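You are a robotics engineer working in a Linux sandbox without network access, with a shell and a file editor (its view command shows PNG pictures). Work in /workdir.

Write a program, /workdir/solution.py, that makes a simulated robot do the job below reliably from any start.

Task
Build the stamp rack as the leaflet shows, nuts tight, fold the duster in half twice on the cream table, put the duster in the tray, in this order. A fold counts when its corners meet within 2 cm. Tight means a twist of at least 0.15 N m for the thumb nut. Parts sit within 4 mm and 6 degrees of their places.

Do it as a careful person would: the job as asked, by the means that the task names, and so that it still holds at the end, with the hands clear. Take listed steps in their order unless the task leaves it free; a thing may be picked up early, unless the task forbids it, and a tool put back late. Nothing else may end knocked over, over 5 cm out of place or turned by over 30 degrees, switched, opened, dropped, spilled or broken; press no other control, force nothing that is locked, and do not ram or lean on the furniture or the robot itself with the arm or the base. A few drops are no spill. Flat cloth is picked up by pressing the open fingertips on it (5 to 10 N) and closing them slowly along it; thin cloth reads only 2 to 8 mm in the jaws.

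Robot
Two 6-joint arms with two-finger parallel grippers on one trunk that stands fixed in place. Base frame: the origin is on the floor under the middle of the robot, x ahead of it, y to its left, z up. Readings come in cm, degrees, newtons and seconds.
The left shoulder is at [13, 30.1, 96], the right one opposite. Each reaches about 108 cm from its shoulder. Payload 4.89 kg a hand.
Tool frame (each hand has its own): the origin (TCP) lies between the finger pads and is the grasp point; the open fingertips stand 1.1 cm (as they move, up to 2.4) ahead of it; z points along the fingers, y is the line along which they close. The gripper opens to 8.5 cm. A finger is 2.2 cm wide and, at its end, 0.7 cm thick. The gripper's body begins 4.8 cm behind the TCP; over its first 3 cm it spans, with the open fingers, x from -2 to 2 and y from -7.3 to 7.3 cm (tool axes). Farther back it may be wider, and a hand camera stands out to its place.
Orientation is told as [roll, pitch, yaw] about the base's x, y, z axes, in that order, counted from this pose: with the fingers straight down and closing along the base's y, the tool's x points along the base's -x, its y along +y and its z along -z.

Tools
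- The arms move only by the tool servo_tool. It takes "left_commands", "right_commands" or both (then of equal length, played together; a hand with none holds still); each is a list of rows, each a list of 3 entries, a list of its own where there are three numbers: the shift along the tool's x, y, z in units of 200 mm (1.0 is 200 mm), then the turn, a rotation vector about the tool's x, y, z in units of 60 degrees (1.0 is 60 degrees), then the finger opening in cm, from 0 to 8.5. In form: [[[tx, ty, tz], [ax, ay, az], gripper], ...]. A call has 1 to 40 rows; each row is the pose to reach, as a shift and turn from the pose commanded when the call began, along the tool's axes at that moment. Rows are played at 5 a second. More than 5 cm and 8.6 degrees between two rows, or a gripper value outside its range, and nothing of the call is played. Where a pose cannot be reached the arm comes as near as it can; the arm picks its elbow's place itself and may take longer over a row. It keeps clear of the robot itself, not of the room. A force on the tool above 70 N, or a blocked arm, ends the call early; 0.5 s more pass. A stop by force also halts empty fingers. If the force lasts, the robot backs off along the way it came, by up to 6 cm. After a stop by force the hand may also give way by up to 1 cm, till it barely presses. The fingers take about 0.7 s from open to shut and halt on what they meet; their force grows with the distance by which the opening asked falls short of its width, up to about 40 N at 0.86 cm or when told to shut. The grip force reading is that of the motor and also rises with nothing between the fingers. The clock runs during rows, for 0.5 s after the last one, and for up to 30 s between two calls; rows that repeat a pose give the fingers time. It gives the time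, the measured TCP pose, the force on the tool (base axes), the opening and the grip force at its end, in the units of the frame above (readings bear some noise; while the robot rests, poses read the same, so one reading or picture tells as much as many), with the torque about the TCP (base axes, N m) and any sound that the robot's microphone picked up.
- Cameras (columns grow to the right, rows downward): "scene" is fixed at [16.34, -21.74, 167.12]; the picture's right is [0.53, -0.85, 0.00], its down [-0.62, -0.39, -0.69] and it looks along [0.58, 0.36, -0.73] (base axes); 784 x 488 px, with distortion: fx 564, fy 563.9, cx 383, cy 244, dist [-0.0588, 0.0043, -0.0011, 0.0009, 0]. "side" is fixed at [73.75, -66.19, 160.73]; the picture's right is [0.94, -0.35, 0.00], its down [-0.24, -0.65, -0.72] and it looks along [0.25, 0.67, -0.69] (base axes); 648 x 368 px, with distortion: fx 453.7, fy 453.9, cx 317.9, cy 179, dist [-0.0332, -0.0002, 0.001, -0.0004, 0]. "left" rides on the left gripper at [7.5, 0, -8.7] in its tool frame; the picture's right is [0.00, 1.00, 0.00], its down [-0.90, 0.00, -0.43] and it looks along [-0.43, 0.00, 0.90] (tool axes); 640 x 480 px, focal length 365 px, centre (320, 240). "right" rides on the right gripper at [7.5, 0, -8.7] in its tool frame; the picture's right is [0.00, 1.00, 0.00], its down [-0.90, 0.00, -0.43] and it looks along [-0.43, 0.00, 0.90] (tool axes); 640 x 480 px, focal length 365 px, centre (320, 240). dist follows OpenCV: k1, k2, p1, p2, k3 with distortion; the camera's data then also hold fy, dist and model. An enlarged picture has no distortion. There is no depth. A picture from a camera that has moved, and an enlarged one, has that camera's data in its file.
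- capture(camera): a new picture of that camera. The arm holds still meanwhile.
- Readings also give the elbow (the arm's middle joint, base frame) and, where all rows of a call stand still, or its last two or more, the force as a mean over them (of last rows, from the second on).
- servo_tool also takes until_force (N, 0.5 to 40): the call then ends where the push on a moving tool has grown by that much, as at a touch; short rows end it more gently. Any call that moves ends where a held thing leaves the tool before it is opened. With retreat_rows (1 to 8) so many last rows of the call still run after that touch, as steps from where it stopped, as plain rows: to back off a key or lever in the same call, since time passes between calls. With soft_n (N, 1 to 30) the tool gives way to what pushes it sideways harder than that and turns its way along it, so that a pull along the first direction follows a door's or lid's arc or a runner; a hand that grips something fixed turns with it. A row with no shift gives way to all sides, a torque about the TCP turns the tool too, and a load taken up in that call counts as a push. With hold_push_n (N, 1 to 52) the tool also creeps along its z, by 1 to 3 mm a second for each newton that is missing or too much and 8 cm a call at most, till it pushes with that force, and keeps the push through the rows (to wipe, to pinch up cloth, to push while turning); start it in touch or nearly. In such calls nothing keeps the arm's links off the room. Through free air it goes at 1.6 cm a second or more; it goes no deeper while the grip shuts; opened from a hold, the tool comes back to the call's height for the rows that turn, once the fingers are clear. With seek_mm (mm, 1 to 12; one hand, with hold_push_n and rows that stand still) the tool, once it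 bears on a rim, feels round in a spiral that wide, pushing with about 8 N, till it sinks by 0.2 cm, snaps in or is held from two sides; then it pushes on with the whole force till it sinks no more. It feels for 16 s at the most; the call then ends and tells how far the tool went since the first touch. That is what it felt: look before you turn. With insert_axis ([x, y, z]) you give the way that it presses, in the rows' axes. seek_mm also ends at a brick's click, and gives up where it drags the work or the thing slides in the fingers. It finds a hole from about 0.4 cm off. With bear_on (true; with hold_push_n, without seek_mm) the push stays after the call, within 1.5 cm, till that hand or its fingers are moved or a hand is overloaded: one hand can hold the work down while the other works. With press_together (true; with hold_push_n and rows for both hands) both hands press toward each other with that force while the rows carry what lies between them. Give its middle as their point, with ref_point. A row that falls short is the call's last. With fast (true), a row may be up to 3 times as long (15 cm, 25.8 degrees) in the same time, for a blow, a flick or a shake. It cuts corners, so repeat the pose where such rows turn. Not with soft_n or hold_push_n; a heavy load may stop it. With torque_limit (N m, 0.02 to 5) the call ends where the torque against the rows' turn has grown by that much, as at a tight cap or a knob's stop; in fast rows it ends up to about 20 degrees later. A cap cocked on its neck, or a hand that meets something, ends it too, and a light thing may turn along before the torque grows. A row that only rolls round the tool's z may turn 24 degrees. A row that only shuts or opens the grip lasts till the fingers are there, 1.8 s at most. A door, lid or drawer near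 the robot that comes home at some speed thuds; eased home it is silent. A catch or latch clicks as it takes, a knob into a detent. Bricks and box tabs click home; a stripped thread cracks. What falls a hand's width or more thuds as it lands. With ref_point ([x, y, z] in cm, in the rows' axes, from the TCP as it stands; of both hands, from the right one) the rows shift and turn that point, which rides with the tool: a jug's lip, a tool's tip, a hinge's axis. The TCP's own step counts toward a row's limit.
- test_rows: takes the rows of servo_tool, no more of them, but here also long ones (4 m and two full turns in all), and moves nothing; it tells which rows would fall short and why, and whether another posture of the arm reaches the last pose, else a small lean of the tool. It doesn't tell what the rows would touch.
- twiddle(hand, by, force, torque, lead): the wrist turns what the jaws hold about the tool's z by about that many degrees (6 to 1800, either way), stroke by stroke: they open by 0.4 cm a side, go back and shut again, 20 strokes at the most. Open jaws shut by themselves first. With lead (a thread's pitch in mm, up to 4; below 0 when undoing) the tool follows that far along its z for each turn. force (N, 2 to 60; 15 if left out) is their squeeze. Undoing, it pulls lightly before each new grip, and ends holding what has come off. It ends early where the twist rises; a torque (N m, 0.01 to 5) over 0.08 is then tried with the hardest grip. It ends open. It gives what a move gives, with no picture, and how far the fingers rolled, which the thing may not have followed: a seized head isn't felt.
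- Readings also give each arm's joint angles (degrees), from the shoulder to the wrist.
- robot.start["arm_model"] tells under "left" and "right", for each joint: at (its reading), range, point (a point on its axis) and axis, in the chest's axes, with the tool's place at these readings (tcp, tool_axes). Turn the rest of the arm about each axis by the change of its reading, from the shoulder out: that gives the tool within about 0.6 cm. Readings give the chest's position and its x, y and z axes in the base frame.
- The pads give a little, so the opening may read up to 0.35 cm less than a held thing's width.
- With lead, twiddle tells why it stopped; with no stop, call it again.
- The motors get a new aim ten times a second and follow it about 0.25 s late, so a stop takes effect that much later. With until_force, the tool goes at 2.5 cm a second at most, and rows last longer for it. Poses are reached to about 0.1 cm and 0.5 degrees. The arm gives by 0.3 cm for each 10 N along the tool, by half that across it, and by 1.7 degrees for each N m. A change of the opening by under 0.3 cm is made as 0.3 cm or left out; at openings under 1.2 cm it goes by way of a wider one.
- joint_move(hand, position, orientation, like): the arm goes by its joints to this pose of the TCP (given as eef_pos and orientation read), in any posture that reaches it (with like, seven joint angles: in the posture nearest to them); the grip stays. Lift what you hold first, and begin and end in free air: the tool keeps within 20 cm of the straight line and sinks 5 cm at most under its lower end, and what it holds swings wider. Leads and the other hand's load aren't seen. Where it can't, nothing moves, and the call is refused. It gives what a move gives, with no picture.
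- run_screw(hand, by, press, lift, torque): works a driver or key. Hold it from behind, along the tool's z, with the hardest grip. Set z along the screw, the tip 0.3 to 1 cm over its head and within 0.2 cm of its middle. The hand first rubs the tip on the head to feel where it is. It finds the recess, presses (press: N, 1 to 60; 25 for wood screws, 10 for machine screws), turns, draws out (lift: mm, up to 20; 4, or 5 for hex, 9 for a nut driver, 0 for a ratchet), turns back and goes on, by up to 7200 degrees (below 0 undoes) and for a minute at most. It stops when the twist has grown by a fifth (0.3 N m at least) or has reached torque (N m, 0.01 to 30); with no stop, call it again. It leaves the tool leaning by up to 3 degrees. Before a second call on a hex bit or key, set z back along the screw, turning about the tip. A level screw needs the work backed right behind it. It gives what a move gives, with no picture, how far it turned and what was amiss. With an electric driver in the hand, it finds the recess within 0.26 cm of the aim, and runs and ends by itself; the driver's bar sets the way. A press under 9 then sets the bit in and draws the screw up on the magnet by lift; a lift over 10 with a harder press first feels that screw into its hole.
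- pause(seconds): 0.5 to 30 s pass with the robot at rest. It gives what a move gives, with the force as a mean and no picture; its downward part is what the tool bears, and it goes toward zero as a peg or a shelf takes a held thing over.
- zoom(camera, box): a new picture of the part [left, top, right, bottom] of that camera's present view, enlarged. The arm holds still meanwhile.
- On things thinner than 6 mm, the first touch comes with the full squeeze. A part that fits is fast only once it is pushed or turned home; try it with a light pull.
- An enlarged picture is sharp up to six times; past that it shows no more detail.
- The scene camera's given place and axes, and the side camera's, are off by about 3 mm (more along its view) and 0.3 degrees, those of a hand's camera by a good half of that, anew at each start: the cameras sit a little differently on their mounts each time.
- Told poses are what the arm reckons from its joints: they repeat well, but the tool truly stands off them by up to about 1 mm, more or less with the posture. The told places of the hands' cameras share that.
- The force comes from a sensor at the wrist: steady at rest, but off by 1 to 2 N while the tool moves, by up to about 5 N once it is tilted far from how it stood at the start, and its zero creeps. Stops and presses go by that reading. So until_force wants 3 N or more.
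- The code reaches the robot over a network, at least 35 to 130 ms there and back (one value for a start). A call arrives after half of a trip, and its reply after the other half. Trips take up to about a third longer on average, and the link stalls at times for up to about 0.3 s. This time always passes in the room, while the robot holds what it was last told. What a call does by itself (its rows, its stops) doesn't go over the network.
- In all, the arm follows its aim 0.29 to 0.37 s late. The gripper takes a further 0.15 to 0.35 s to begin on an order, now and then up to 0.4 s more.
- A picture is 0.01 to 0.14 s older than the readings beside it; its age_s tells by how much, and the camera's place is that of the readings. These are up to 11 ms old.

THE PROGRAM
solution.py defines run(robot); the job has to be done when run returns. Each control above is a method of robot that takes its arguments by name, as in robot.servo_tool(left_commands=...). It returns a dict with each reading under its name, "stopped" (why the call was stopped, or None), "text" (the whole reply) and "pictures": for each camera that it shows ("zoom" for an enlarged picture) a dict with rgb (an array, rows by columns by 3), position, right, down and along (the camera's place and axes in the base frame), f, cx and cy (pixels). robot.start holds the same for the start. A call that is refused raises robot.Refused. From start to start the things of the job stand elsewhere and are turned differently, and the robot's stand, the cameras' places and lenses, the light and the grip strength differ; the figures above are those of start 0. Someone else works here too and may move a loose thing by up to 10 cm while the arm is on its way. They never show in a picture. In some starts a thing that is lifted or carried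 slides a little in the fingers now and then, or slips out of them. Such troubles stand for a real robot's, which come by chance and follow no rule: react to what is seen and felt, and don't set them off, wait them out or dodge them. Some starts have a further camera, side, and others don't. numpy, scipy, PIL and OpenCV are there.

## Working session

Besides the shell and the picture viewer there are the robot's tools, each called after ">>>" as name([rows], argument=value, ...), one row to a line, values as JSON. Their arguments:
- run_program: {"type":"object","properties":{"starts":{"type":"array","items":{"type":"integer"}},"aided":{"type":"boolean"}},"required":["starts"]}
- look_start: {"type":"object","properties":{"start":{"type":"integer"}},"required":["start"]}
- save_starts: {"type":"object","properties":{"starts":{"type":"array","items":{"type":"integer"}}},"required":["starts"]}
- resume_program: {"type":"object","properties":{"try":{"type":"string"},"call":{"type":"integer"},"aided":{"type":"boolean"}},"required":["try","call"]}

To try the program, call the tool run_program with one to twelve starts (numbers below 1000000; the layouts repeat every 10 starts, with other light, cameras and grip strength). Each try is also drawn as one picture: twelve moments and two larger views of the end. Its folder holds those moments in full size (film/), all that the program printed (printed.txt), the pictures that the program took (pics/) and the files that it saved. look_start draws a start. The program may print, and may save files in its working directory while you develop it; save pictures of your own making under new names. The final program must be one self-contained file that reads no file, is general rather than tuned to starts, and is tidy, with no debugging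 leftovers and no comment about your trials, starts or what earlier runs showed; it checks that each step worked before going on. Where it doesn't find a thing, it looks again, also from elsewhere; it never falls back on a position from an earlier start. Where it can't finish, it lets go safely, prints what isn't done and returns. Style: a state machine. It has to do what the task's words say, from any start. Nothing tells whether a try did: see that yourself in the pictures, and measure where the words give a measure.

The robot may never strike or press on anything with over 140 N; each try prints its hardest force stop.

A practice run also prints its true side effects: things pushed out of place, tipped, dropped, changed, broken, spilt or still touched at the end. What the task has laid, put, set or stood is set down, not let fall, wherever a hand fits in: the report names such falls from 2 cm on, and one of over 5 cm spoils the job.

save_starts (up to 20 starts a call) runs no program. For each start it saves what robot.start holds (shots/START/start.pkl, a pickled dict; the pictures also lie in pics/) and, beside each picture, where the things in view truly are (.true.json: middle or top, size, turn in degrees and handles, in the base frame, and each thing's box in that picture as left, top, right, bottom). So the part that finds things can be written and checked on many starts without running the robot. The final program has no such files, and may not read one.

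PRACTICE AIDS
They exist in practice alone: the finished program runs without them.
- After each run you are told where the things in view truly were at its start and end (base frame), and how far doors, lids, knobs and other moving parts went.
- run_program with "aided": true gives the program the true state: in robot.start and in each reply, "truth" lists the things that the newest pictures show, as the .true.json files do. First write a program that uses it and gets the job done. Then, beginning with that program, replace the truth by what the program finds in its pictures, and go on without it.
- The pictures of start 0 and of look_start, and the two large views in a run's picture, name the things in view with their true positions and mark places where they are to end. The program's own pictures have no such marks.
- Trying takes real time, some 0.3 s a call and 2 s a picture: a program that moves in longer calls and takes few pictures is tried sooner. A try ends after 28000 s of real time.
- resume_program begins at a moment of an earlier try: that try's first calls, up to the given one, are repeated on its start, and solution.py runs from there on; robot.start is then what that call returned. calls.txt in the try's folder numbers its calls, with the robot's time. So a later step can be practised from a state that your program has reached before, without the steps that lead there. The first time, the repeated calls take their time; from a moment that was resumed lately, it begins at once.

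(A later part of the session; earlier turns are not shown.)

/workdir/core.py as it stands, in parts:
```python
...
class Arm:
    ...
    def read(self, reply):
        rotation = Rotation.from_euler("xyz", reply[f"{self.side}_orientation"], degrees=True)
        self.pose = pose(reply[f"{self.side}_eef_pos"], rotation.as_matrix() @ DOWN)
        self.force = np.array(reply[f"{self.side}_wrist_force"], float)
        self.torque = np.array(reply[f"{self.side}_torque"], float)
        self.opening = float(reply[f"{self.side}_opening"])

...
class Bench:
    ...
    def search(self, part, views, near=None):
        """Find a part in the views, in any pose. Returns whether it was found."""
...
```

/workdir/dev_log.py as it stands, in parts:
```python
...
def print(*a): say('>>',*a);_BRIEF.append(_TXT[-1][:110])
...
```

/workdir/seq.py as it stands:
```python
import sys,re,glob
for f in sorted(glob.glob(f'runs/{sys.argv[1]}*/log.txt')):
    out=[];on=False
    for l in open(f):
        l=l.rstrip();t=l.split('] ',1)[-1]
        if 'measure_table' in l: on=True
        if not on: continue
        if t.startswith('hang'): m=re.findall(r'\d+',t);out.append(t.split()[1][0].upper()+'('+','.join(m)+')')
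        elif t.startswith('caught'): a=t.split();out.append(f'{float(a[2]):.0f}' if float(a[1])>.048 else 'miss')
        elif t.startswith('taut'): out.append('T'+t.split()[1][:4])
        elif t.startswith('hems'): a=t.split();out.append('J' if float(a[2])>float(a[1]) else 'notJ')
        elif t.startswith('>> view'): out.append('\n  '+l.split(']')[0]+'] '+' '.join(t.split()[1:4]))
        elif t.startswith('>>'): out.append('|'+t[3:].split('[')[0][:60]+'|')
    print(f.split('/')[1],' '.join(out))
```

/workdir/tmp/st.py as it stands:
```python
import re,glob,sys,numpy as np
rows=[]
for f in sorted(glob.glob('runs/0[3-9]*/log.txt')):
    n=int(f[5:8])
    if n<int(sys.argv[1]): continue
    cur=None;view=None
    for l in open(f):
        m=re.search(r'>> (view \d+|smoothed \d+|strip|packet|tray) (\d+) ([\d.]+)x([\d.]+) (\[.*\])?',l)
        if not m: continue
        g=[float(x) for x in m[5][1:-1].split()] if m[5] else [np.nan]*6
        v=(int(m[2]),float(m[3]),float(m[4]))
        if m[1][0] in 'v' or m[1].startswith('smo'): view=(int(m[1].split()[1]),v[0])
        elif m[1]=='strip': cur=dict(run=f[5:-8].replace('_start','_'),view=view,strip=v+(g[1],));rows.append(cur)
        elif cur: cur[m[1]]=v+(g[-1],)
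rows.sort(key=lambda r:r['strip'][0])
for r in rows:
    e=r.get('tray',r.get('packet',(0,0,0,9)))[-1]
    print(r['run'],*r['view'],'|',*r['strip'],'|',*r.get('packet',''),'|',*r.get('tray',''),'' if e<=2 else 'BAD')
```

>>> run_program(starts=[172,173,174,175,176,177,178,179,180,181], aided=true)

```text
start 172: the program ran to its end; ended at 761 s after 342 calls; force stops 0; side effects: none; picture: runs/050_start172/film.png
truly, at the start (base frame, cm): stamp rack base middle [94.9, 41.6, 75.1], turned -91.0 degrees; small ink pad middle [89.6, 62.4, 74.8], turned -101.0 degrees; rack post middle [81.5, 64.0, 80.0], turned -90.0 degrees; rack post middle [81.5, 46.0, 80.0], turned -90.0 degrees; slotted bar middle [67.5, 55.0, 76.9], turned -90.0 degrees; round stamp middle [80.5, 55.0, 78.5], turned -90.0 degrees; round stamp middle [86.8, 53.0, 75.4], turned -180.0 degrees; round stamp middle [80.5, 59.6, 78.5], turned -90.0 degrees; thumb nut middle [71.3, 68.7, 75.2], turned 179.0 degrees; thumb nut middle [88.4, 72.0, 74.7], turned -73.0 degrees; stamp knob middle [76.8, 43.4, 76.7], turned 3.0 degrees; stamp knob middle [74.0, 55.0, 76.7], turned 90.0 degrees; stamp knob middle [60.2, 53.9, 75.1], turned 81.0 degrees; duster middle [86.0, 9.7, 76.0], its own corners [[78.9, 2.6, 74.1], [79.4, 14.1, 76.5], [92.1, 12.5, 74.1], [92.6, 1.4, 74.2]], 29% lying open; cream table top [98.5, 24.0, 74.0], turned -90.0 degrees; duster tray top [77.7, -13.9, 74.4], turned -51.0 degrees
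truly, at the end (base frame, cm): stamp rack base middle [94.9, 41.6, 75.1], turned -91.0 degrees; small ink pad middle [89.6, 62.4, 74.8], turned -101.0 degrees; rack post middle [81.5, 64.0, 80.0], turned -90.0 degrees; rack post middle [81.5, 46.0, 80.0], turned -90.0 degrees; slotted bar middle [67.5, 55.0, 76.9], turned -90.0 degrees; round stamp middle [80.5, 55.0, 78.5], turned -90.0 degrees; round stamp middle [86.8, 53.0, 75.4], turned -180.0 degrees; round stamp middle [80.5, 59.6, 78.5], turned -90.0 degrees; thumb nut middle [71.3, 68.7, 75.2], turned 179.0 degrees; thumb nut middle [88.4, 72.0, 74.7], turned -73.0 degrees; stamp knob middle [76.8, 43.4, 76.7], turned 3.0 degrees; stamp knob middle [74.0, 55.0, 76.7], turned 90.0 degrees; stamp knob middle [60.2, 53.9, 75.1], turned 81.0 degrees; duster middle [79.6, -11.4, 74.9], its own corners [[79.9, -21.8, 74.8], [80.2, -21.6, 75.0], [80.3, -21.5, 75.5], [79.6, -21.2, 74.7]], 26% lying open; cream table top [98.5, 24.0, 74.0], turned -90.0 degrees; duster tray top [77.9, -13.7, 74.4], turned -52.0 degrees
[341 758s] >> tray 211 17.5x12.8 [0.4 0.5 0.7 0.8 0.9 1.1]
[342 760s] >> The job is done.
[342 760s] >> END real 1649 pics 95

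start 173: the program ran to its end; ended at 912 s after 445 calls; force stops 0; side effects: duster is still touched; picture: runs/050_start173/film.png
truly, at the start (base frame, cm): stamp rack base middle [98.6, 39.3, 75.1], turned -97.0 degrees; small ink pad middle [95.9, 57.0, 74.8], turned -95.0 degrees; rack post middle [86.5, 59.0, 80.0], turned -90.0 degrees; rack post middle [86.5, 41.0, 80.0], turned -90.0 degrees; slotted bar middle [72.5, 50.0, 76.9], turned -90.0 degrees; round stamp middle [85.5, 50.0, 78.5], turned -90.0 degrees; round stamp middle [75.9, 35.8, 76.9], turned -66.0 degrees; round stamp middle [85.5, 54.6, 78.5], turned -90.0 degrees; thumb nut middle [88.6, 34.5, 74.7], turned 10.0 degrees; thumb nut middle [79.2, 63.9, 75.2], turned -6.0 degrees; stamp knob middle [82.5, 31.0, 75.1], turned 129.0 degrees; stamp knob middle [79.0, 50.0, 76.7], turned 90.0 degrees; stamp knob middle [94.5, 63.5, 75.1], turned 15.0 degrees; duster middle [92.5, 12.8, 75.7], its own corners [[87.4, 2.7, 74.1], [84.5, 14.2, 76.2], [95.0, 18.3, 74.1], [104.7, 8.1, 74.5]], 36% lying open; cream table top [103.5, 19.0, 74.0], turned -90.0 degrees; duster tray top [85.1, -16.9, 74.4], turned -79.0 degrees
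truly, at the end (base frame, cm): stamp rack base middle [98.6, 39.3, 75.1], turned -97.0 degrees; small ink pad middle [95.9, 57.0, 74.8], turned -95.0 degrees; rack post middle [86.5, 59.0, 80.0], turned -90.0 degrees; rack post middle [86.5, 41.0, 80.0], turned -90.0 degrees; slotted bar middle [72.5, 50.0, 76.9], turned -90.0 degrees; round stamp middle [85.5, 50.0, 78.5], turned -90.0 degrees; round stamp middle [71.6, 73.9, 76.9], turned -145.0 degrees; round stamp middle [85.5, 54.6, 78.5], turned -90.0 degrees; thumb nut middle [75.8, 74.1, 74.7], turned -72.0 degrees; thumb nut middle [79.2, 63.9, 75.2], turned -6.0 degrees; stamp knob middle [79.8, 74.1, 75.1], turned 123.0 degrees; stamp knob middle [79.0, 50.0, 76.7], turned 90.0 degrees; stamp knob middle [94.5, 63.5, 75.1], turned 15.0 degrees; duster middle [58.2, 15.9, 71.3], its own corners [[58.7, -1.6, 58.7], [57.2, 33.4, 60.8], [58.0, 34.6, 82.7], [58.0, -0.1, 81.0]], 10% lying open; cream table top [103.5, 19.0, 74.0], turned -90.0 degrees; duster tray top [85.1, -16.9, 74.4], turned -79.0 degrees
[395 798s] >> view 19 714 35.5x24.6 [13.9 24.5 34.8 35.5 37.5 41.8]
[445 912s] >> LIMIT
[445 912s] >> END real 2205 pics 120

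start 174: the program ran to its end; ended at 705 s after 323 calls; force stops 0; side effects: none; picture: runs/050_start174/film.png
truly, at the start (base frame, cm): stamp rack base middle [95.8, 41.4, 75.1], turned -93.0 degrees; small ink pad middle [98.2, 61.9, 74.8], turned -83.0 degrees; rack post middle [86.5, 59.0, 80.0], turned -90.0 degrees; rack post middle [86.5, 41.0, 80.0], turned -90.0 degrees; slotted bar middle [72.5, 50.0, 76.9], turned -90.0 degrees; round stamp middle [85.5, 50.0, 78.5], turned -90.0 degrees; round stamp middle [99.4, 65.4, 76.4], turned 156.0 degrees; round stamp middle [85.5, 54.6, 78.5], turned -90.0 degrees; thumb nut middle [82.4, 41.0, 76.3], turned 107.0 degrees; thumb nut middle [64.9, 44.5, 74.7], turned -92.0 degrees; stamp knob middle [87.4, 36.5, 75.1], turned -120.0 degrees; stamp knob middle [79.0, 50.0, 76.7], turned 90.0 degrees; stamp knob middle [72.8, 29.5, 75.2], turned -137.0 degrees; duster middle [86.4, 9.7, 75.6], its own corners [[81.6, 0.6, 74.1], [77.9, 10.7, 74.1], [91.4, 14.9, 74.1], [97.9, 7.7, 74.4]], 33% lying open; cream table top [103.5, 19.0, 74.0], turned -90.0 degrees; duster tray top [86.6, -19.5, 74.4], turned -107.0 degrees
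truly, at the end (base frame, cm): stamp rack base middle [95.8, 41.4, 75.1], turned -93.0 degrees; small ink pad middle [98.2, 61.9, 74.8], turned -83.0 degrees; rack post middle [86.5, 59.0, 80.0], turned -90.0 degrees; rack post middle [86.5, 41.0, 80.0], turned -90.0 degrees; slotted bar middle [72.5, 50.0, 76.9], turned -90.0 degrees; round stamp middle [85.5, 50.0, 78.5], turned -90.0 degrees; round stamp middle [99.4, 65.4, 76.4], turned 156.0 degrees; round stamp middle [85.5, 54.6, 78.5], turned -90.0 degrees; thumb nut middle [82.4, 41.0, 76.3], turned 107.0 degrees; thumb nut middle [64.9, 44.5, 74.7], turned -92.0 degrees; stamp knob middle [71.9, 73.6, 75.1], turned 152.0 degrees; stamp knob middle [79.0, 50.0, 76.7], turned 90.0 degrees; stamp knob middle [75.6, 73.2, 75.2], turned -138.0 degrees; duster middle [89.4, -19.3, 74.8], its own corners [[81.7, -25.6, 74.5], [81.6, -25.6, 76.3], [81.8, -25.9, 75.2], [81.6, -25.5, 74.6]], 26% lying open; cream table top [103.5, 19.0, 74.0], turned -90.0 degrees; duster tray top [86.6, -19.5, 74.4], turned -107.0 degrees
[322 702s] >> tray 214 17.7x12.7 [0.2 0.7 0.8 1.2 1.7 1.8]
[323 705s] >> The job is done.
[323 705s] >> END real 1425 pics 88

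start 175: the program ran to its end; ended at 923 s after 416 calls; force stops 0; side effects: duster is still touched; picture: runs/050_start175/film.png
truly, at the start (base frame, cm): stamp rack base middle [91.3, 39.4, 75.1], turned -89.0 degrees; small ink pad middle [92.0, 58.9, 74.8], turned -76.0 degrees; rack post middle [81.5, 59.0, 80.0], turned -90.0 degrees; rack post middle [81.5, 41.0, 80.0], turned -90.0 degrees; slotted bar middle [67.5, 50.0, 76.9], turned -90.0 degrees; round stamp middle [80.5, 50.0, 78.5], turned -90.0 degrees; round stamp middle [85.2, 36.6, 75.6], turned -54.0 degrees; round stamp middle [80.5, 54.6, 78.5], turned -90.0 degrees; thumb nut middle [73.3, 64.3, 74.7], turned 36.0 degrees; thumb nut middle [95.7, 61.8, 74.7], turned -127.0 degrees; stamp knob middle [74.6, 31.4, 75.1], turned 179.0 degrees; stamp knob middle [74.0, 50.0, 76.7], turned 90.0 degrees; stamp knob middle [90.6, 52.9, 75.1], turned 164.0 degrees; duster middle [81.3, 7.0, 75.7], its own corners [[70.6, 1.3, 74.1], [73.6, 13.3, 75.0], [87.1, 8.0, 74.1], [81.7, -0.1, 76.6]], 34% lying open; cream table top [98.5, 19.0, 74.0], turned -90.0 degrees; duster tray top [78.1, -20.2, 74.4], turned -84.0 degrees
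truly, at the end (base frame, cm): stamp rack base middle [92.2, 39.6, 75.1], turned -89.0 degrees; small ink pad middle [92.0, 58.9, 74.8], turned -76.0 degrees; rack post middle [81.5, 59.0, 80.0], turned -90.0 degrees; rack post middle [81.5, 41.0, 80.0], turned -90.0 degrees; slotted bar middle [67.5, 50.0, 76.9], turned -90.0 degrees; round stamp middle [80.5, 50.0, 78.5], turned -90.0 degrees; round stamp middle [85.5, 38.9, 75.4], turned -16.0 degrees; round stamp middle [80.5, 54.6, 78.5], turned -90.0 degrees; thumb nut middle [95.7, 61.8, 74.7], turned -127.0 degrees; stamp knob middle [70.6, 74.2, 75.1], turned 178.0 degrees; stamp knob middle [74.0, 50.0, 76.7], turned 90.0 degrees; stamp knob middle [90.6, 52.9, 75.1], turned 164.0 degrees; duster middle [79.0, 16.1, 75.0], its own corners [[69.3, 7.5, 74.5], [80.9, 37.2, 77.9], [65.2, 23.8, 74.1], [84.3, -3.6, 74.7]], 53% lying open; cream table top [98.5, 19.0, 74.0], turned -90.0 degrees; duster tray top [78.1, -20.2, 74.4], turned -84.0 degrees; stamp parts board middle [74.5, 50.0, 75.3], turned -90.0 degrees
[282 624s] >> view 0 834 35.5x24.5 [23.4 23.5 33.6 34.5 39.6 43. ]
[416 923s] >> LIMIT
[416 923s] >> END real 2205 pics 113

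start 176: the program ran to its end; ended at 791 s after 367 calls; force stops 0; side effects: none; picture: runs/050_start176/film.png
truly, at the start (base frame, cm): stamp rack base middle [92.4, 40.3, 75.1], turned -77.0 degrees; small ink pad middle [91.9, 64.5, 74.8], turned -65.0 degrees; rack post middle [81.5, 64.0, 80.0], turned -90.0 degrees; rack post middle [81.5, 46.0, 80.0], turned -90.0 degrees; slotted bar middle [67.5, 55.0, 76.9], turned -90.0 degrees; round stamp middle [80.5, 55.0, 78.5], turned -90.0 degrees; round stamp middle [69.5, 72.3, 76.9], turned 36.0 degrees; round stamp middle [80.5, 59.6, 78.5], turned -90.0 degrees; thumb nut middle [75.0, 64.5, 76.3], turned 90.0 degrees; thumb nut middle [77.7, 35.4, 74.7], turned -25.0 degrees; stamp knob middle [76.5, 72.7, 75.1], turned 9.0 degrees; stamp knob middle [74.0, 55.0, 76.7], turned 90.0 degrees; stamp knob middle [90.6, 69.9, 75.2], turned -154.0 degrees; duster middle [83.9, 16.7, 75.8], its own corners [[79.1, 6.0, 74.1], [74.8, 15.0, 74.7], [89.9, 22.7, 74.1], [93.0, 15.7, 74.1]], 31% lying open; cream table top [98.5, 24.0, 74.0], turned -90.0 degrees; duster tray top [78.1, -15.1, 74.4], turned -103.0 degrees
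truly, at the end (base frame, cm): stamp rack base middle [92.4, 40.3, 75.1], turned -77.0 degrees; small ink pad middle [91.9, 64.5, 74.8], turned -65.0 degrees; rack post middle [81.5, 64.0, 80.0], turned -90.0 degrees; rack post middle [81.5, 46.0, 80.0], turned -90.0 degrees; slotted bar middle [67.5, 55.0, 76.9], turned -90.0 degrees; round stamp middle [80.5, 55.0, 78.5], turned -90.0 degrees; round stamp middle [69.5, 72.3, 76.9], turned 36.0 degrees; round stamp middle [80.5, 59.6, 78.5], turned -90.0 degrees; thumb nut middle [75.0, 64.5, 76.3], turned 90.0 degrees; thumb nut middle [66.3, 78.9, 74.7], turned -22.0 degrees; stamp knob middle [76.5, 72.7, 75.1], turned 9.0 degrees; stamp knob middle [74.0, 55.0, 76.7], turned 90.0 degrees; stamp knob middle [90.6, 69.9, 75.2], turned -154.0 degrees; duster middle [80.4, -14.6, 74.8], its own corners [[73.1, -22.0, 74.5], [73.8, -21.2, 76.1], [74.0, -22.5, 74.8], [73.0, -21.8, 74.7]], 27% lying open; cream table top [98.5, 24.0, 74.0], turned -90.0 degrees; duster tray top [78.1, -15.1, 74.4], turned -103.0 degrees
[366 788s] >> tray 215 17.7x12.9 [0.3 1.1 1.2 1.7 1.8 1.9]
[367 791s] >> The job is done.
[367 791s] >> END real 1773 pics 101

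start 177: the program ran to its end; ended at 679 s after 315 calls; force stops 0; side effects: none; picture: runs/050_start177/film.png
truly, at the start (base frame, cm): stamp rack base middle [91.1, 51.8, 75.1], turned -93.0 degrees; small ink pad middle [90.8, 69.1, 74.8], turned -94.0 degrees; rack post middle [81.5, 69.0, 80.0], turned -90.0 degrees; rack post middle [81.5, 51.0, 80.0], turned -90.0 degrees; slotted bar middle [67.5, 60.0, 76.9], turned -90.0 degrees; round stamp middle [80.5, 60.0, 78.5], turned -90.0 degrees; round stamp middle [61.3, 59.9, 76.9], turned 66.0 degrees; round stamp middle [80.5, 64.6, 78.5], turned -90.0 degrees; thumb nut middle [93.1, 76.1, 74.7], turned 141.0 degrees; thumb nut middle [82.5, 54.9, 76.3], turned 74.0 degrees; stamp knob middle [78.8, 43.3, 75.1], turned 36.0 degrees; stamp knob middle [74.0, 60.0, 76.7], turned 90.0 degrees; stamp knob middle [77.8, 77.2, 75.1], turned -104.0 degrees; duster middle [85.2, 24.9, 75.8], its own corners [[79.4, 17.8, 74.1], [76.5, 26.5, 74.6], [91.5, 30.0, 74.1], [90.5, 14.0, 74.1]], 33% lying open; cream table top [98.5, 29.0, 74.0], turned -90.0 degrees; duster tray top [80.0, -9.5, 74.4], turned -87.0 degrees
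truly, at the end (base frame, cm): stamp rack base middle [91.1, 51.8, 75.1], turned -93.0 degrees; small ink pad middle [90.8, 69.1, 74.8], turned -94.0 degrees; rack post middle [81.5, 69.0, 80.0], turned -90.0 degrees; rack post middle [81.5, 51.0, 80.0], turned -90.0 degrees; slotted bar middle [67.5, 60.0, 76.9], turned -90.0 degrees; round stamp middle [80.5, 60.0, 78.5], turned -90.0 degrees; round stamp middle [61.3, 59.9, 76.9], turned 66.0 degrees; round stamp middle [80.5, 64.6, 78.5], turned -90.0 degrees; thumb nut middle [93.1, 76.1, 74.7], turned 141.0 degrees; thumb nut middle [82.5, 54.9, 76.3], turned 74.0 degrees; stamp knob middle [66.5, 84.1, 75.1], turned 33.0 degrees; stamp knob middle [74.0, 60.0, 76.7], turned 90.0 degrees; stamp knob middle [77.8, 77.2, 75.1], turned -104.0 degrees; duster middle [82.5, -8.6, 75.0], its own corners [[78.8, -18.1, 74.5], [77.9, -17.4, 75.4], [78.4, -17.8, 74.8], [78.2, -17.6, 74.6]], 25% lying open; cream table top [98.5, 29.0, 74.0], turned -90.0 degrees; duster tray top [80.0, -9.5, 74.4], turned -87.0 degrees
[314 676s] >> tray 208 17.6x12.7 [0.3 0.6 0.8 0.9 0.9 1.5]
[315 679s] >> The job is done.
[315 679s] >> END real 1490 pics 85

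start 178: the program ran to its end; ended at 957 s after 466 calls; force stops 0; side effects: duster is still touched; picture: runs/050_start178/film.png
truly, at the start (base frame, cm): stamp rack base middle [94.6, 53.1, 75.1], turned -90.0 degrees; small ink pad middle [90.1, 70.1, 74.8], turned -88.0 degrees; rack post middle [81.5, 74.0, 80.0], turned -90.0 degrees; rack post middle [81.5, 56.0, 80.0], turned -90.0 degrees; slotted bar middle [67.5, 65.0, 76.9], turned -90.0 degrees; round stamp middle [80.5, 65.0, 78.5], turned -90.0 degrees; round stamp middle [76.0, 50.6, 76.9], turned -86.0 degrees; round stamp middle [80.5, 69.6, 78.5], turned -90.0 degrees; thumb nut middle [91.9, 79.8, 74.7], turned -64.0 degrees; thumb nut middle [60.9, 66.4, 74.7], turned 48.0 degrees; stamp knob middle [68.1, 79.3, 75.1], turned 76.0 degrees; stamp knob middle [74.0, 65.0, 76.7], turned 90.0 degrees; stamp knob middle [84.4, 82.6, 75.1], turned -4.0 degrees; duster middle [78.7, 22.1, 76.0], its own corners [[72.4, 17.9, 74.1], [71.4, 27.4, 75.8], [83.4, 24.0, 74.1], [86.2, 13.7, 74.1]], 31% lying open; cream table top [98.5, 34.0, 74.0], turned -90.0 degrees; duster tray top [76.2, -5.1, 74.4], turned -70.0 degrees
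truly, at the end (base frame, cm): stamp rack base middle [94.6, 53.1, 75.1], turned -90.0 degrees; small ink pad middle [90.1, 70.1, 74.8], turned -88.0 degrees; rack post middle [81.5, 74.0, 80.0], turned -90.0 degrees; rack post middle [81.5, 56.0, 80.0], turned -90.0 degrees; slotted bar middle [67.5, 65.0, 76.9], turned -90.0 degrees; round stamp middle [80.5, 65.0, 78.5], turned -90.0 degrees; round stamp middle [66.5, 88.9, 76.9], turned -172.0 degrees; round stamp middle [80.5, 69.6, 78.5], turned -90.0 degrees; thumb nut middle [91.9, 79.8, 74.7], turned -64.0 degrees; thumb nut middle [60.9, 66.4, 74.7], turned 48.0 degrees; stamp knob middle [68.1, 79.3, 75.1], turned 76.0 degrees; stamp knob middle [74.0, 65.0, 76.7], turned 90.0 degrees; stamp knob middle [84.4, 82.6, 75.1], turned -4.0 degrees; duster middle [72.9, 31.4, 97.9], its own corners [[70.6, 34.3, 98.2], [73.5, 49.3, 103.7], [66.8, 41.3, 87.4], [73.5, 12.3, 103.5]], 32% lying open; cream table top [98.5, 34.0, 74.0], turned -90.0 degrees; duster tray top [76.3, -5.3, 74.4], turned -70.0 degrees
[434 888s] >> view 0 169 17.1x13.7 [ 2.2  5.8  9.9 11.9 12.  14. ]
[466 957s] >> LIMIT
[466 957s] >> END real 2212 pics 137

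start 179: the program ran to its end; ended at 995 s after 473 calls; force stops 0; side effects: duster is still touched; picture: runs/050_start179/film.png
truly, at the start (base frame, cm): stamp rack base middle [93.0, 42.6, 75.1], turned -104.0 degrees; small ink pad middle [90.2, 64.2, 74.8], turned -74.0 degrees; rack post middle [81.5, 64.0, 80.0], turned -90.0 degrees; rack post middle [81.5, 46.0, 80.0], turned -90.0 degrees; slotted bar middle [67.5, 55.0, 76.9], turned -90.0 degrees; round stamp middle [80.5, 55.0, 78.5], turned -90.0 degrees; round stamp middle [74.0, 39.4, 76.9], turned 53.0 degrees; round stamp middle [80.5, 59.6, 78.5], turned -90.0 degrees; thumb nut middle [77.6, 65.6, 76.3], turned 49.0 degrees; thumb nut middle [88.7, 73.3, 74.7], turned 46.0 degrees; stamp knob middle [81.2, 37.2, 75.1], turned 55.0 degrees; stamp knob middle [74.0, 55.0, 76.7], turned 90.0 degrees; stamp knob middle [99.5, 67.4, 75.1], turned -52.0 degrees; duster middle [86.3, 14.2, 75.4], its own corners [[81.3, 7.6, 74.1], [78.2, 16.0, 76.4], [91.8, 19.6, 74.1], [96.5, 11.1, 74.1]], 32% lying open; cream table top [98.5, 24.0, 74.0], turned -90.0 degrees; duster tray top [81.6, -14.4, 74.4], turned -73.0 degrees
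truly, at the end (base frame, cm): stamp rack base middle [93.0, 42.6, 75.1], turned -104.0 degrees; small ink pad middle [90.2, 64.2, 74.8], turned -74.0 degrees; rack post middle [81.5, 64.0, 80.0], turned -90.0 degrees; rack post middle [81.5, 46.0, 80.0], turned -90.0 degrees; slotted bar middle [67.5, 55.0, 76.9], turned -90.0 degrees; round stamp middle [80.5, 55.0, 78.5], turned -90.0 degrees; round stamp middle [66.5, 79.2, 76.9], turned -34.0 degrees; round stamp middle [80.5, 59.6, 78.5], turned -90.0 degrees; thumb nut middle [77.6, 65.6, 76.3], turned 49.0 degrees; thumb nut middle [88.7, 73.3, 74.7], turned 46.0 degrees; stamp knob middle [70.5, 79.0, 75.1], turned 57.0 degrees; stamp knob middle [74.0, 55.0, 76.7], turned 90.0 degrees; stamp knob middle [99.5, 67.4, 75.1], turned -52.0 degrees; duster middle [73.1, 16.9, 98.0], its own corners [[73.4, 34.3, 107.0], [77.0, 8.0, 107.3], [75.5, 3.8, 85.3], [74.7, 33.5, 87.6]], 14% lying open; cream table top [98.5, 24.0, 74.0], turned -90.0 degrees; duster tray top [81.8, -14.6, 74.4], turned -74.0 degrees
[382 795s] >> view 0 195 18.2x16.3 [ 2.4  3.8 15.5 15.6 16.7 17.2]
[473 995s] >> LIMIT
[473 995s] >> END real 2203 pics 128

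start 180: the program ran to its end; ended at 565 s after 274 calls; force stops 0; side effects: none; picture: runs/050_start180/film.png
truly, at the start (base frame, cm): stamp rack base middle [90.6, 48.0, 75.1], turned -90.0 degrees; small ink pad middle [90.5, 68.0, 74.8], turned -90.0 degrees; rack post middle [81.5, 69.0, 80.0], turned -90.0 degrees; rack post middle [81.5, 51.0, 80.0], turned -90.0 degrees; slotted bar middle [67.5, 60.0, 76.9], turned -90.0 degrees; round stamp middle [80.5, 60.0, 78.5], turned -90.0 degrees; round stamp middle [73.7, 43.9, 76.9], turned -76.0 degrees; round stamp middle [80.5, 64.6, 78.5], turned -90.0 degrees; thumb nut middle [83.6, 73.4, 74.7], turned -115.0 degrees; thumb nut middle [62.2, 51.2, 74.7], turned -169.0 degrees; stamp knob middle [87.6, 62.7, 75.1], turned -34.0 degrees; stamp knob middle [74.0, 60.0, 76.7], turned 90.0 degrees; stamp knob middle [76.1, 52.8, 76.7], turned -120.0 degrees; duster middle [82.4, 24.0, 75.9], its own corners [[76.5, 17.2, 74.1], [73.1, 26.1, 75.0], [86.7, 27.1, 74.1], [90.4, 15.4, 74.1]], 32% lying open; cream table top [98.5, 29.0, 74.0], turned -90.0 degrees; duster tray top [82.2, -10.0, 74.4], turned -65.0 degrees
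truly, at the end (base frame, cm): stamp rack base middle [90.6, 48.0, 75.1], turned -90.0 degrees; small ink pad middle [90.5, 68.0, 74.8], turned -90.0 degrees; rack post middle [81.5, 69.0, 80.0], turned -90.0 degrees; rack post middle [81.5, 51.0, 80.0], turned -90.0 degrees; slotted bar middle [67.5, 60.0, 76.9], turned -90.0 degrees; round stamp middle [80.5, 60.0, 78.5], turned -90.0 degrees; round stamp middle [66.3, 84.3, 76.9], turned -80.0 degrees; round stamp middle [80.5, 64.6, 78.5], turned -90.0 degrees; thumb nut middle [83.6, 73.4, 74.7], turned -115.0 degrees; thumb nut middle [62.2, 51.2, 74.7], turned -169.0 degrees; stamp knob middle [87.6, 62.7, 75.1], turned -34.0 degrees; stamp knob middle [74.0, 60.0, 76.7], turned 90.0 degrees; stamp knob middle [76.1, 52.8, 76.7], turned -120.0 degrees; duster middle [83.1, -8.6, 74.8], its own corners [[82.9, -18.8, 74.5], [82.6, -18.6, 75.9], [83.0, -18.5, 75.0], [82.8, -18.8, 74.7]], 27% lying open; cream table top [98.5, 29.0, 74.0], turned -90.0 degrees; duster tray top [82.2, -10.0, 74.4], turned -65.0 degrees
[273 562s] >> tray 213 17.5x12.7 [0.2 0.5 0.6 1.  1.2 1.4]
[274 565s] >> The job is done.
[274 565s] >> END real 1225 pics 80

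start 181: the program ran to its end; ended at 979 s after 462 calls; force stops 0; side effects: duster is still touched; picture: runs/050_start181/film.png
truly, at the start (base frame, cm): stamp rack base middle [95.4, 47.2, 75.1], turned -90.0 degrees; small ink pad middle [97.6, 65.9, 74.8], turned -70.0 degrees; rack post middle [86.5, 64.0, 80.0], turned -90.0 degrees; rack post middle [86.5, 46.0, 80.0], turned -90.0 degrees; slotted bar middle [72.5, 55.0, 76.9], turned -90.0 degrees; round stamp middle [85.5, 55.0, 78.5], turned -90.0 degrees; round stamp middle [78.8, 63.8, 78.5], turned 44.0 degrees; round stamp middle [85.5, 59.6, 78.5], turned -90.0 degrees; thumb nut middle [74.1, 39.8, 74.7], turned 69.0 degrees; thumb nut middle [85.4, 39.1, 74.7], turned -44.0 degrees; stamp knob middle [97.0, 71.2, 75.1], turned 21.0 degrees; stamp knob middle [79.0, 55.0, 76.7], turned 90.0 degrees; stamp knob middle [65.2, 52.0, 75.1], turned -142.0 degrees; duster middle [83.2, 11.2, 75.8], its own corners [[77.2, 2.0, 74.1], [75.5, 13.2, 75.9], [88.6, 15.6, 74.1], [93.4, 7.1, 74.4]], 29% lying open; cream table top [103.5, 24.0, 74.0], turned -90.0 degrees; duster tray top [81.7, -15.4, 74.4], turned -84.0 degrees
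truly, at the end (base frame, cm): stamp rack base middle [95.4, 47.2, 75.1], turned -90.0 degrees; small ink pad middle [97.6, 65.9, 74.8], turned -70.0 degrees; rack post middle [86.5, 64.0, 80.0], turned -90.0 degrees; rack post middle [86.5, 46.0, 80.0], turned -90.0 degrees; slotted bar middle [72.5, 55.0, 76.9], turned -90.0 degrees; round stamp middle [85.5, 55.0, 78.5], turned -90.0 degrees; round stamp middle [78.8, 63.8, 78.5], turned 44.0 degrees; round stamp middle [85.5, 59.6, 78.5], turned -90.0 degrees; thumb nut middle [71.5, 79.0, 74.7], turned -14.0 degrees; thumb nut middle [75.6, 79.0, 74.7], turned -137.0 degrees; stamp knob middle [97.0, 71.2, 75.1], turned 21.0 degrees; stamp knob middle [79.0, 55.0, 76.7], turned 90.0 degrees; stamp knob middle [65.2, 52.0, 75.1], turned -142.0 degrees; duster middle [83.5, -13.8, 75.1], its own corners [[81.5, -22.9, 77.0], [81.0, -22.5, 77.9], [81.0, -22.8, 77.8], [81.1, -22.9, 77.6]], 25% lying open; cream table top [103.5, 24.0, 74.0], turned -90.0 degrees; duster tray top [81.7, -15.4, 74.4], turned -84.0 degrees
[450 953s] >> packet 218 17.8x12.8 [0.5 0.6 0.8 1.  1.1 1.3]
[462 979s] >> LIMIT
[462 979s] >> END real 2208 pics 120
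```

```bash
cd /workdir; python3 seq.py 050 | cut -c1-330; python3 tmp/st.py 50
```

```text
050_start172 
  [19 22s] view 0 241 L(11,20,21,29) 28 R(2,19,29,38) 38 T42.0 J T35.0 
  [78 160s] view 24 851 |smoothed 24 850 35.6x25.0 | T32.2 |strip 423 36.0x12.5 | |packet 216 17.9x12.8 | |tray 215 17.6x12.8 | |stow: forced| 
  [143 303s] view 0 219 |lift_duster: the hand cannot get at the duster there| 
  [150 317s] view 0 218 R(3,3,30,31) 32 L(9,11,34,34) 34 T40.0 L(2,3,29,33) 33 R(6,9,33,35) 34 T40.7 L(4,19,29,36) 35 R(1,18,31,38) 37 T42.0 J T34.0 
  [291 645s] view 24 742 T32.3 |strip 419 35.9x12.5 | |packet 217 17.9x12.8 | |tray 211 17.5x12.8 | |The job is done.| |END real 1649 pics 95|
050_start173 
  [38 64s] view 0 286 L(3,14,20,21) miss L(3,14,20,21) miss L(3,14,20,21) miss L(3,14,20,21) miss L(3,14,20,21) miss |catch_corner: the duster does not hang by a corner| 
  [109 172s] view 0 185 L(11,17,26,28) 27 R(3,19,24,35) 34 T42.0 J T34.9 
  [166 303s] view 24 842 |smoothed 24 844 35.6x24.9 | T32.4 |strip 421 36.0x12.5 | |packet 217 17.7x12.7 | |tray 211 17.5x12.7 | |stow: forced| 
  [227 432s] view 0 214 R(3,3,32,32) 33 L(8,9,33,34) 33 T39.1 R(0,20,32,39) 38 T42.0 notJ L(3,18,29,36) 34 R(3,12,30,34) 31 L(2,6,26,34) 33 T40.9 L(2,22,32,39) 37 R(5,19,29,37) 35 T41.8 T34.8 
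  [395 798s] view 19 714 L(3,18,30,38) 37 R(1,16,30,37) 37 T41.9 J T34.4 |LIMIT| |END real 2205 pics 120|
050_start174 
  [41 61s] view 0 268 L(2,20,21,28) 27 R(2,14,33,40) 39 T42.0 J T34.9 
  [96 187s] view 24 856 |smoothed 24 856 35.5x24.9 | T32.4 |strip 423 36.0x12.5 | |packet 217 17.8x13.0 | |tray 211 17.6x12.7 | |stow: forced| 
  [157 323s] view 0 210 R(3,4,30,30) 31 L(7,13,33,35) 35 T41.8 T35.1 
  [211 451s] view 0 617 L(3,21,33,39) 39 R(2,16,29,36) 36 T41.9 J T34.8 
  [266 576s] view 24 849 |smoothed 24 849 35.5x25.1 | T32.3 |strip 422 36.3x12.5 | |packet 222 18.1x12.9 | |tray 214 17.7x12.7 | |The job is done.| |END real 1425 pics 88|
050_start175 
  [37 58s] view 0 273 L(3,17,28,34) 33 R(1,12,32,36) 36 T41.9 J T34.1 
  [96 192s] view 24 751 T32.3 |strip 423 35.8x12.5 | |packet 221 18.0x12.9 | |tray 214 17.7x12.7 | |stow: forced| 
  [153 316s] view 0 214 R(9,13,13,16) 17 L(7,8,31,33) 33 T41.2 T34.6 
  [207 449s] view 0 522 T30.9 
  [225 490s] view 0 751 L(3,17,29,35) 35 R(2,11,31,35) 35 T42.0 J T34.2 
  [282 624s] view 0 834 L(4,17,29,37) 36 R(2,19,28,38) 38 T41.9 notJ L(4,15,17,28) 27 R(1,20,28,38) 38 T41.9 notJ L(3,18,30,35) 33 R(1,15,31,36) miss R(1,15,31,36) 35 T41.9 |LIMIT| |END real 2205 pics 113|
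050_start176 
  [24 36s] view 0 265 L(4,15,28,34) 33 R(2,18,27,36) 36 T41.9 J T34.7 
  [83 169s] view 24 827 |smoothed 24 835 35.5x24.3 | T32.2 |strip 422 36.0x12.5 | |packet 215 17.7x12.8 | |tray 213 17.6x12.8 | |stow: forced| 
  [150 314s] view 0 210 R(3,3,29,29) 30 L(9,9,33,33) miss L(9,9,33,33) 33 T38.0 |catch_corner: the hand stopped on its way (fell short)| 
  [207 436s] view 0 145 L(9,10,22,23) 22 R(1,21,31,40) 39 T42.0 notJ L(3,21,32,40) 39 R(1,22,28,38) 38 T41.9 J T35.0 
  [306 656s] view 24 836 |smoothed 24 837 35.3x24.9 | T32.4 |strip 426 36.2x12.4 | |packet 212 17.8x12.7 | |tray 215 17.7x12.9 | |The job is done.| |END real 1773 pics 101|
050_start177 
  [24 34s] view 0 262 L(4,17,31,37) 36 R(1,11,30,35) 35 T42.0 notJ L(3,18,30,37) 36 R(1,22,29,40) 39 T41.9 J T34.6 
  [124 257s] view 24 746 T32.3 |strip 426 36.0x12.6 | |packet 217 17.7x12.7 | |tray 210 17.5x12.7 | |stow: forced| 
  [179 376s] view 0 214 R(11,15,16,19) 19 L(3,14,31,36) 36 T41.9 J T33.2 
  [234 503s] view 0 619 T34.8 
  [254 546s] view 24 851 |smoothed 24 850 35.5x24.7 | T32.4 |strip 421 36.0x12.5 | |packet 216 17.8x12.8 | |tray 208 17.6x12.7 | |The job is done.| |END real 1490 pics 85|
050_start178 
  [36 46s] view 0 261 L(4,13,18,22) 21 R(2,20,31,37) 37 T41.9 J T35.0 
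  [95 171s] view 24 848 |smoothed 24 850 35.6x24.9 | T32.6 |strip 421 35.8x12.5 | |packet 220 17.8x12.9 | |tray 213 17.7x12.6 | |stow: forced| 
  [162 313s] view 0 217 |lift_duster: the hand cannot get at the duster there| 
  [169 326s] view 0 221 |lift_duster: the hand cannot get at the duster there| 
  [178 342s] view 0 217 R(2,3,29,30) 30 L(7,7,30,30) 30 R(1,2,32,32) 32 T36.0 L(3,4,29,30) 29 R(2,14,29,34) 34 T41.9 notJ L(3,19,30,38) 37 R(2,18,30,38) 38 T41.9 J T33.9 
  [320 656s] view 24 744 T32.1 |strip 415 35.7x12.5 | |packet 224 17.9x13.1 | |tray 211 16.4x14.8 | |stow: the folded duster is out of shape (16.4 by 14.8 cm)| 
  [377 775s] view 0 200 R(12,13,17,21) 21 L(8,8,33,34) miss L(8,8,33,34) 33 T36.5 |catch_corner: the hand stopped on its way (out of reach)| 
  [434 888s] view 0 169 L(6,7,18,20) 20 R(1,22,30,39) 39 |LIMIT| |END real 2212 pics 137|
050_start179 
  [29 49s] view 0 263 L(7,11,25,28) 27 R(1,21,29,38) 37 T41.9 J T33.6 
  [88 175s] view 24 812 |smoothed 24 817 35.4x24.5 | T33.6 |strip 426 36.1x12.6 | |packet 218 17.8x12.8 | |tray 207 17.5x12.8 | |stow: forced| 
  [153 310s] view 0 210 |lift_duster: the hand cannot get at the duster there| 
  [160 324s] view 0 210 R(3,3,29,35) 34 L(1,13,28,35) 35 T42.0 notJ L(3,19,29,36) 35 R(1,14,32,36) 35 T42.0 J T34.6 
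  [259 543s] view 24 855 |smoothed 24 856 35.7x25.0 | T33.4 |strip 419 36.1x12.6 | |packet 225 17.8x13.5 | |fold_twice: the folded duster is out of shape (17.8 by 13.5 | 
  [311 646s] view 0 222 |lift_duster: the hand cannot get at the duster there| 
  [320 662s] view 0 223 L(18,19,20,20) 19 R(0,2,30,30) 32 T38.8 L(7,8,33,34) 33 T38.8 |catch_corner: the hand stopped on its way (fell short)| 
  [382 795s] view 0 195 L(4,12,18,21) 21 R(2,19,28,38) 38 T41.9 notJ L(4,19,30,36) 35 R(2,19,27,36) 36 T41.9 J T27.0 |LIMIT| |END real 2203 pics 128|
050_start180 
  [32 41s] view 0 270 L(3,19,30,37) 36 R(1,17,32,40) 40 T42.0 J T34.9 
  [91 170s] view 24 855 |smoothed 24 855 35.7x24.8 | T32.4 |strip 427 36.0x12.5 | |packet 215 17.6x12.7 | |tray 214 17.6x12.7 | |stow: forced| 
  [156 306s] view 0 219 R(11,20,22,28) 27 L(2,22,28,37) 37 T41.9 J T34.3 
  [213 433s] view 24 843 |smoothed 24 846 35.8x24.9 | T32.4 |strip 419 35.9x12.4 | |packet 219 17.9x12.8 | |tray 213 17.5x12.7 | |The job is done.| |END real 1225 pics 80|
050_start181 
  [29 50s] view 0 236 L(4,15,17,20) 20 R(1,17,31,37) miss R(1,17,31,38) 37 T42.0 J T33.9 
  [100 192s] view 24 854 |smoothed 24 854 35.5x24.8 | T32.3 |strip 419 35.9x12.5 | |packet 221 17.9x12.9 | |tray 215 17.7x12.7 | |stow: forced| 
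  [167 331s] view 0 216 R(8,10,10,18) miss R(8,10,11,18) 18 L(5,13,32,35) 33 T41.8 J T34.9 
  [234 476s] view 0 619 L(3,18,30,34) 35 R(3,20,28,39) 38 T41.9 notJ L(3,19,29,38) 37 R(2,21,30,39) 38 T42.0 J T32.8 
  [331 684s] view 23 746 T32.3 |strip 410 35.3x12.2 | |fold_once: the folded duster is out of shape (35.3 by 12.2 c| 
  [356 742s] view 0 123 L(2,22,26,36) 34 R(3,13,33,38) 37 T42.0 J T33.0 
  [411 861s] view 24 842 |smoothed 24 843 35.7x24.7 | T32.4 |strip 424 36.1x12.5 | |packet 218 17.8x12.8 | |LIMIT| |END real 2208 pics 120|
050_181 23 746 | 410 35.3 12.2 3.4 | | BAD
050_178 24 744 | 415 35.7 12.5 1.6 | 224 17.9 13.1 1.7 | 211 16.4 14.8 8.1 BAD
050_172 24 742 | 419 35.9 12.5 1.6 | 217 17.9 12.8 1.9 | 211 17.5 12.8 1.1 
050_179 24 856 | 419 36.1 12.6 0.8 | 225 17.8 13.5 2.0 | 
050_180 24 846 | 419 35.9 12.4 1.0 | 219 17.9 12.8 1.7 | 213 17.5 12.7 1.4 
050_181 24 854 | 419 35.9 12.5 0.6 | 221 17.9 12.9 1.1 | 215 17.7 12.7 0.9 
050_173 24 844 | 421 36.0 12.5 0.5 | 217 17.7 12.7 1.6 | 211 17.5 12.7 1.0 
050_177 24 850 | 421 36.0 12.5 1.1 | 216 17.8 12.8 1.4 | 208 17.6 12.7 1.5 
050_178 24 850 | 421 35.8 12.5 0.9 | 220 17.8 12.9 2.1 | 213 17.7 12.6 1.5 
050_174 24 849 | 422 36.3 12.5 0.8 | 222 18.1 12.9 1.6 | 214 17.7 12.7 1.8 
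050_176 24 835 | 422 36.0 12.5 1.2 | 215 17.7 12.8 1.6 | 213 17.6 12.8 0.8 
050_172 24 850 | 423 36.0 12.5 1.3 | 216 17.9 12.8 0.8 | 215 17.6 12.8 0.9 
050_174 24 856 | 423 36.0 12.5 1.5 | 217 17.8 13.0 1.5 | 211 17.6 12.7 1.5 
050_175 24 751 | 423 35.8 12.5 1.1 | 221 18.0 12.9 1.2 | 214 17.7 12.7 0.8 
050_181 24 843 | 424 36.1 12.5 1.3 | 218 17.8 12.8 1.3 | 
050_176 24 837 | 426 36.2 12.4 1.1 | 212 17.8 12.7 3.8 | 215 17.7 12.9 1.9 
050_177 24 746 | 426 36.0 12.6 1.9 | 217 17.7 12.7 2.7 | 210 17.5 12.7 1.9 
050_179 24 817 | 426 36.1 12.6 1.7 | 218 17.8 12.8 1.7 | 207 17.5 12.8 0.9 
050_180 24 855 | 427 36.0 12.5 1.3 | 215 17.6 12.7 0.9 | 214 17.6 12.7 0.8 
```

```bash
cd /workdir && export PYTHONPATH=$PYTHONPATH:/workdir && cat pick.py cs.py; cat > tmp/pk.py <<'E'
import re,glob,sys,ast,numpy as np
np.set_printoptions(suppress=True,precision=1,linewidth=200)
for f in sorted(glob.glob('runs/0[4-9]*/log.txt')):
    if int(f[5:8])<int(sys.argv[1]): continue
    L=open(f).read().splitlines();sm=0
    for i,l in enumerate(L):
        if '>> view' in l: sm=0
        if '>> smoothed' in l: sm=1
        m=re.search(r'>> (packet) (\d+) ([\d.]+)x([\d.]+) (\[.*\])?',l)
        if m and m[5] and float(m[5][1:-1].split()[-1])>1.75:
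            k=re.search(r'#(\d+) .*\((\[\[.*\]\])',L[i-1]);c=np.array(ast.literal_eval(k[2]));c=c-[*np.median(c,0)[:2],74]
            print(f[5:-8],'#'+k[1],'smoothed' if sm else 'raw',m[2],m[3],m[4],m[5][1:-1].split()[-1],c[np.argsort(c[:,2])].round(1).tolist())
E
python3 tmp/pk.py 41
```

```text
# python3 pick.py run 'regex' before after  -> cs.py args for entries near matching log lines
import sys,re,glob
out=[]
for f in sorted(glob.glob(f'runs/{sys.argv[1]}*/log.txt')):
    n=0;ns=[]
    for l in open(f):
        m=re.search(r'\] #(\d+)',l)
        if m: n=int(m.group(1))
        if re.search(sys.argv[2],l): ns+=[n+int(k) for k in sys.argv[3].split(',')]
    if ns: out.append(f.split('/')[1].replace('start','')+':'+','.join(map(str,ns)))
print(' '.join(out))
# python3 cs.py [-cols] 013_50:1,2 013_51:all  -> top-down sheet of logged cloth entries
import sys;sys.path.insert(0,'/workdir')
from dev import *
a=sys.argv[1:];cols=6
if a[0].startswith('-'): cols=int(a[0][1:]);a=a[1:]
S=min(1560//cols,520);ims=[]
def tile(e,name,raw=False):
    t=e['truth']
    if e['label']=='snap':
        im=cv2.imdecode(np.frombuffer(e['jpg'],np.uint8),1);c=e['cam'];m=min(im.shape[:2]);off=(im.shape[1]-m)//2;k=S/m;im=cv2.resize(im[:m,off:off+m],(S,S),interpolation=cv2.INTER_AREA)
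        for j,q in enumerate(t['own_corners'] if t else []):
            P=np.array([c['right'],c['down'],c['along']])@(np.array(q)-c['position']);cv2.circle(im,tuple(((P[:2]/P[2]*c['f']+(c['cx']-off,c['cy']))*k).astype(int).tolist()),2,[(0,255,0),(0,255,255),(255,255,255),(0,0,0)][j],-1)
    elif e['label']=='scene':
        im=cv2.imdecode(np.frombuffer(e['jpg'],np.uint8),1);c=e['cam']
        P=np.array([c['right'],c['down'],c['along']])@((np.array(t['centre']) if t else np.array([75,20,80]))-c['position']);u=P[:2]/P[2]*c['f']+(c['cx'],c['cy']);k=S/(52*c['f']/P[2])
        im=cv2.warpAffine(im,np.array([[k,0,S/2-k*u[0]],[0,k,S/2-k*u[1]]]),(S,S),flags=cv2.INTER_CUBIC)
    else:
        v=unpack(e['views'][0]);o=e['outline']
        if o is None or raw or v.eye[2]<100:
            k=S/640;im=cv2.copyMakeBorder(cv2.resize(v.rgb[::-1,::-1,::-1],None,fx=k,fy=k,interpolation=cv2.INTER_AREA),0,S,0,0,0)[:S,:S].copy();px=lambda q:tuple((((639,479)-v.project(q))*k).astype(int).tolist())
        else:
            c=(o.min(0)+o.max(0))/2;w=max(np.ptp(o,axis=0).max()+5,24);k=S/w
            g=np.stack(np.meshgrid(*[w/2-np.arange(S)/k]*2,indexing='ij'),-1);P=np.concatenate([g+c[:2],np.full((S,S,1),c[2])],-1)
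            im=np.ascontiguousarray(pick_pixels(v.rgb,v.project(P))[...,::-1])
            def px(q): q=v.onto(v.project(q),c[2]);return int((w/2-q[1]+c[1])*k),int((w/2-q[0]+c[0])*k)
        for p,i,an,sh in e['tips']:
            if an<125: cv2.line(im,px(p),px(p-1.5*i),(255,0,0),1)
        if o is not None:
            for q in o[::4]: cv2.circle(im,px(q),0,(255,255,0),-1)
        for j,q in enumerate(t['own_corners'] if t else []): cv2.circle(im,px(q),2,[(0,255,0),(0,255,255),(255,255,255),(0,0,0)][j],-1)
    cv2.putText(im,name,(2,11),0,.4,(0,0,255));return im
for x in a:
    r,ns=x.split(':');L=load(r.replace('_','_start'))
    if ns=='all': ns=[i for i,e in enumerate(L) if e['label'] in('scene','snap') or e['label']=='cloth' and e['outline'] is not None and e['views'][0]['eye'][2]>100]
    elif ns=='every': ns=range(len(L))
    elif ns=='top': ns=[i for i,e in enumerate(L) if e['label']=='cloth' and e['outline'] is not None and e['views'][0]['eye'][2]>100]
    else: ns=list(map(int,ns.split(',')))
    ims+=[tile(L[n],f"{r.split('_')[1]}#{n}") for n in ns]
cv2.imwrite('/workdir/tmp/a.png',vs([hs(ims[i:i+cols]) for i in range(0,len(ims),cols)]))
042_start148 #27 smoothed 221 17.9 12.9 3.1 [[-0.2, -0.6, 0.2], [0.2, 0.0, 0.6], [-1.2, 0.0, 0.8], [1.5, 0.6, 2.3]]
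043_start152 #136 raw 222 17.9 12.9 1.9 [[-0.1, 0.7, -0.3], [-0.6, 0.0, 0.4], [0.2, 0.0, 0.9], [0.1, -0.1, 1.4]]
043_start153 #145 raw 217 17.8 12.8 1.8 [[-1.0, 0.0, 0.0], [0.4, -0.3, 0.1], [0.2, 0.0, 1.3], [-0.1, 0.4, 1.5]]
043_start156 #127 raw 217 18.1 12.6 9.4 [[-0.1, 0.2, -0.5], [0.0, -0.2, 0.5], [-1.1, -0.5, 0.6], [2.1, 8.3, 0.7]]
043_start157 #113 smoothed 220 17.9 12.9 1.9 [[-0.1, 0.1, 0.1], [-0.6, 0.1, 0.2], [0.1, -0.0, 0.4], [0.6, -0.0, 1.6]]
044_start148 #3 raw 218 17.8 12.7 3.1 [[-0.1, -0.7, 0.2], [0.1, 0.1, 0.6], [-1.1, -0.1, 0.7], [1.5, 0.6, 2.3]]
045_start148 #0 raw 219 17.8 12.8 3.2 [[-0.2, -0.6, 0.2], [0.2, 0.0, 0.6], [-1.2, 0.0, 0.7], [1.4, 0.5, 2.3]]
046_start148 #0 raw 219 17.8 12.8 3.2 [[-0.2, -0.6, 0.2], [0.2, 0.0, 0.6], [-1.2, 0.0, 0.7], [1.4, 0.5, 2.3]]
047_start160 #102 smoothed 221 17.8 13.5 5.2 [[0.0, -0.4, -2.5], [-3.6, 0.5, -0.6], [0.0, 0.4, 0.0], [1.2, -1.1, 0.6]]
047_start160 #131 raw 216 17.8 12.8 2.3 [[0.7, 0.8, -1.2], [-0.1, -0.2, -0.9], [-0.6, 0.2, 0.5], [0.0, -0.2, 0.7]]
047_start162 #160 smoothed 226 17.6 13.6 4.1 [[-0.5, -0.2, -1.3], [0.5, -0.2, 0.3], [1.4, 0.1, 0.5], [-2.1, 1.9, 1.6]]
047_start162 #188 smoothed 225 18.2 12.9 2.2 [[-0.2, 0.3, -0.3], [0.4, -1.3, 0.0], [-0.3, 0.5, 1.0], [0.2, -0.3, 1.2]]
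047_start162 #226 smoothed 234 17.6 13.9 3.6 [[-0.2, -0.2, 0.1], [0.2, 0.2, 0.3], [2.3, -0.2, 0.7], [-0.8, 1.3, 1.9]]
047_start164 #140 smoothed 232 18.2 13.7 2.8 [[0.3, -0.6, 0.1], [0.3, -0.6, 0.3], [-1.7, 1.2, 0.7], [-0.3, 0.6, 0.7]]
047_start164 #165 raw 207 17.8 12.4 4.6 [[0.1, -1.0, -1.0], [-1.1, -0.2, 0.2], [-0.0, 0.1, 0.9], [3.2, 1.0, 1.1]]
047_start165 #139 raw 217 17.9 12.8 2. [[0.4, -0.3, 0.1], [-0.2, -0.8, 0.7], [0.2, 0.3, 1.1], [-0.4, 0.7, 1.6]]
047_start167 #110 smoothed 219 17.9 13.2 2.2 [[0.0, -0.5, 0.1], [0.3, -0.2, 0.4], [-0.9, 0.7, 0.4], [-0.1, 0.1, 2.2]]
050_start172 #76 raw 217 17.9 12.8 1.9 [[-0.5, -0.0, -0.2], [0.1, 1.4, 0.1], [-0.1, 0.1, 0.2], [0.2, -0.2, 1.1]]
050_start176 #80 smoothed 212 17.8 12.7 3.8 [[-0.3, -0.2, -0.7], [-0.5, 0.2, -0.5], [0.4, -0.3, 0.4], [1.2, 1.5, 2.3]]
050_start177 #31 raw 217 17.7 12.7 2.7 [[-0.6, 0.2, 0.1], [-0.3, -0.2, 0.1], [0.3, -0.1, 0.1], [0.4, 0.5, 2.6]]
050_start178 #25 smoothed 220 17.8 12.9 2.1 [[0.7, -0.7, 0.1], [-0.2, -0.3, 0.1], [0.2, 0.3, 0.4], [-0.8, 0.7, 0.7]]
050_start179 #70 smoothed 225 17.8 13.5 2. [[-1.0, 0.6, 0.1], [0.7, -0.4, 0.2], [0.0, -0.3, 0.4], [0.0, 0.3, 0.5]]
```

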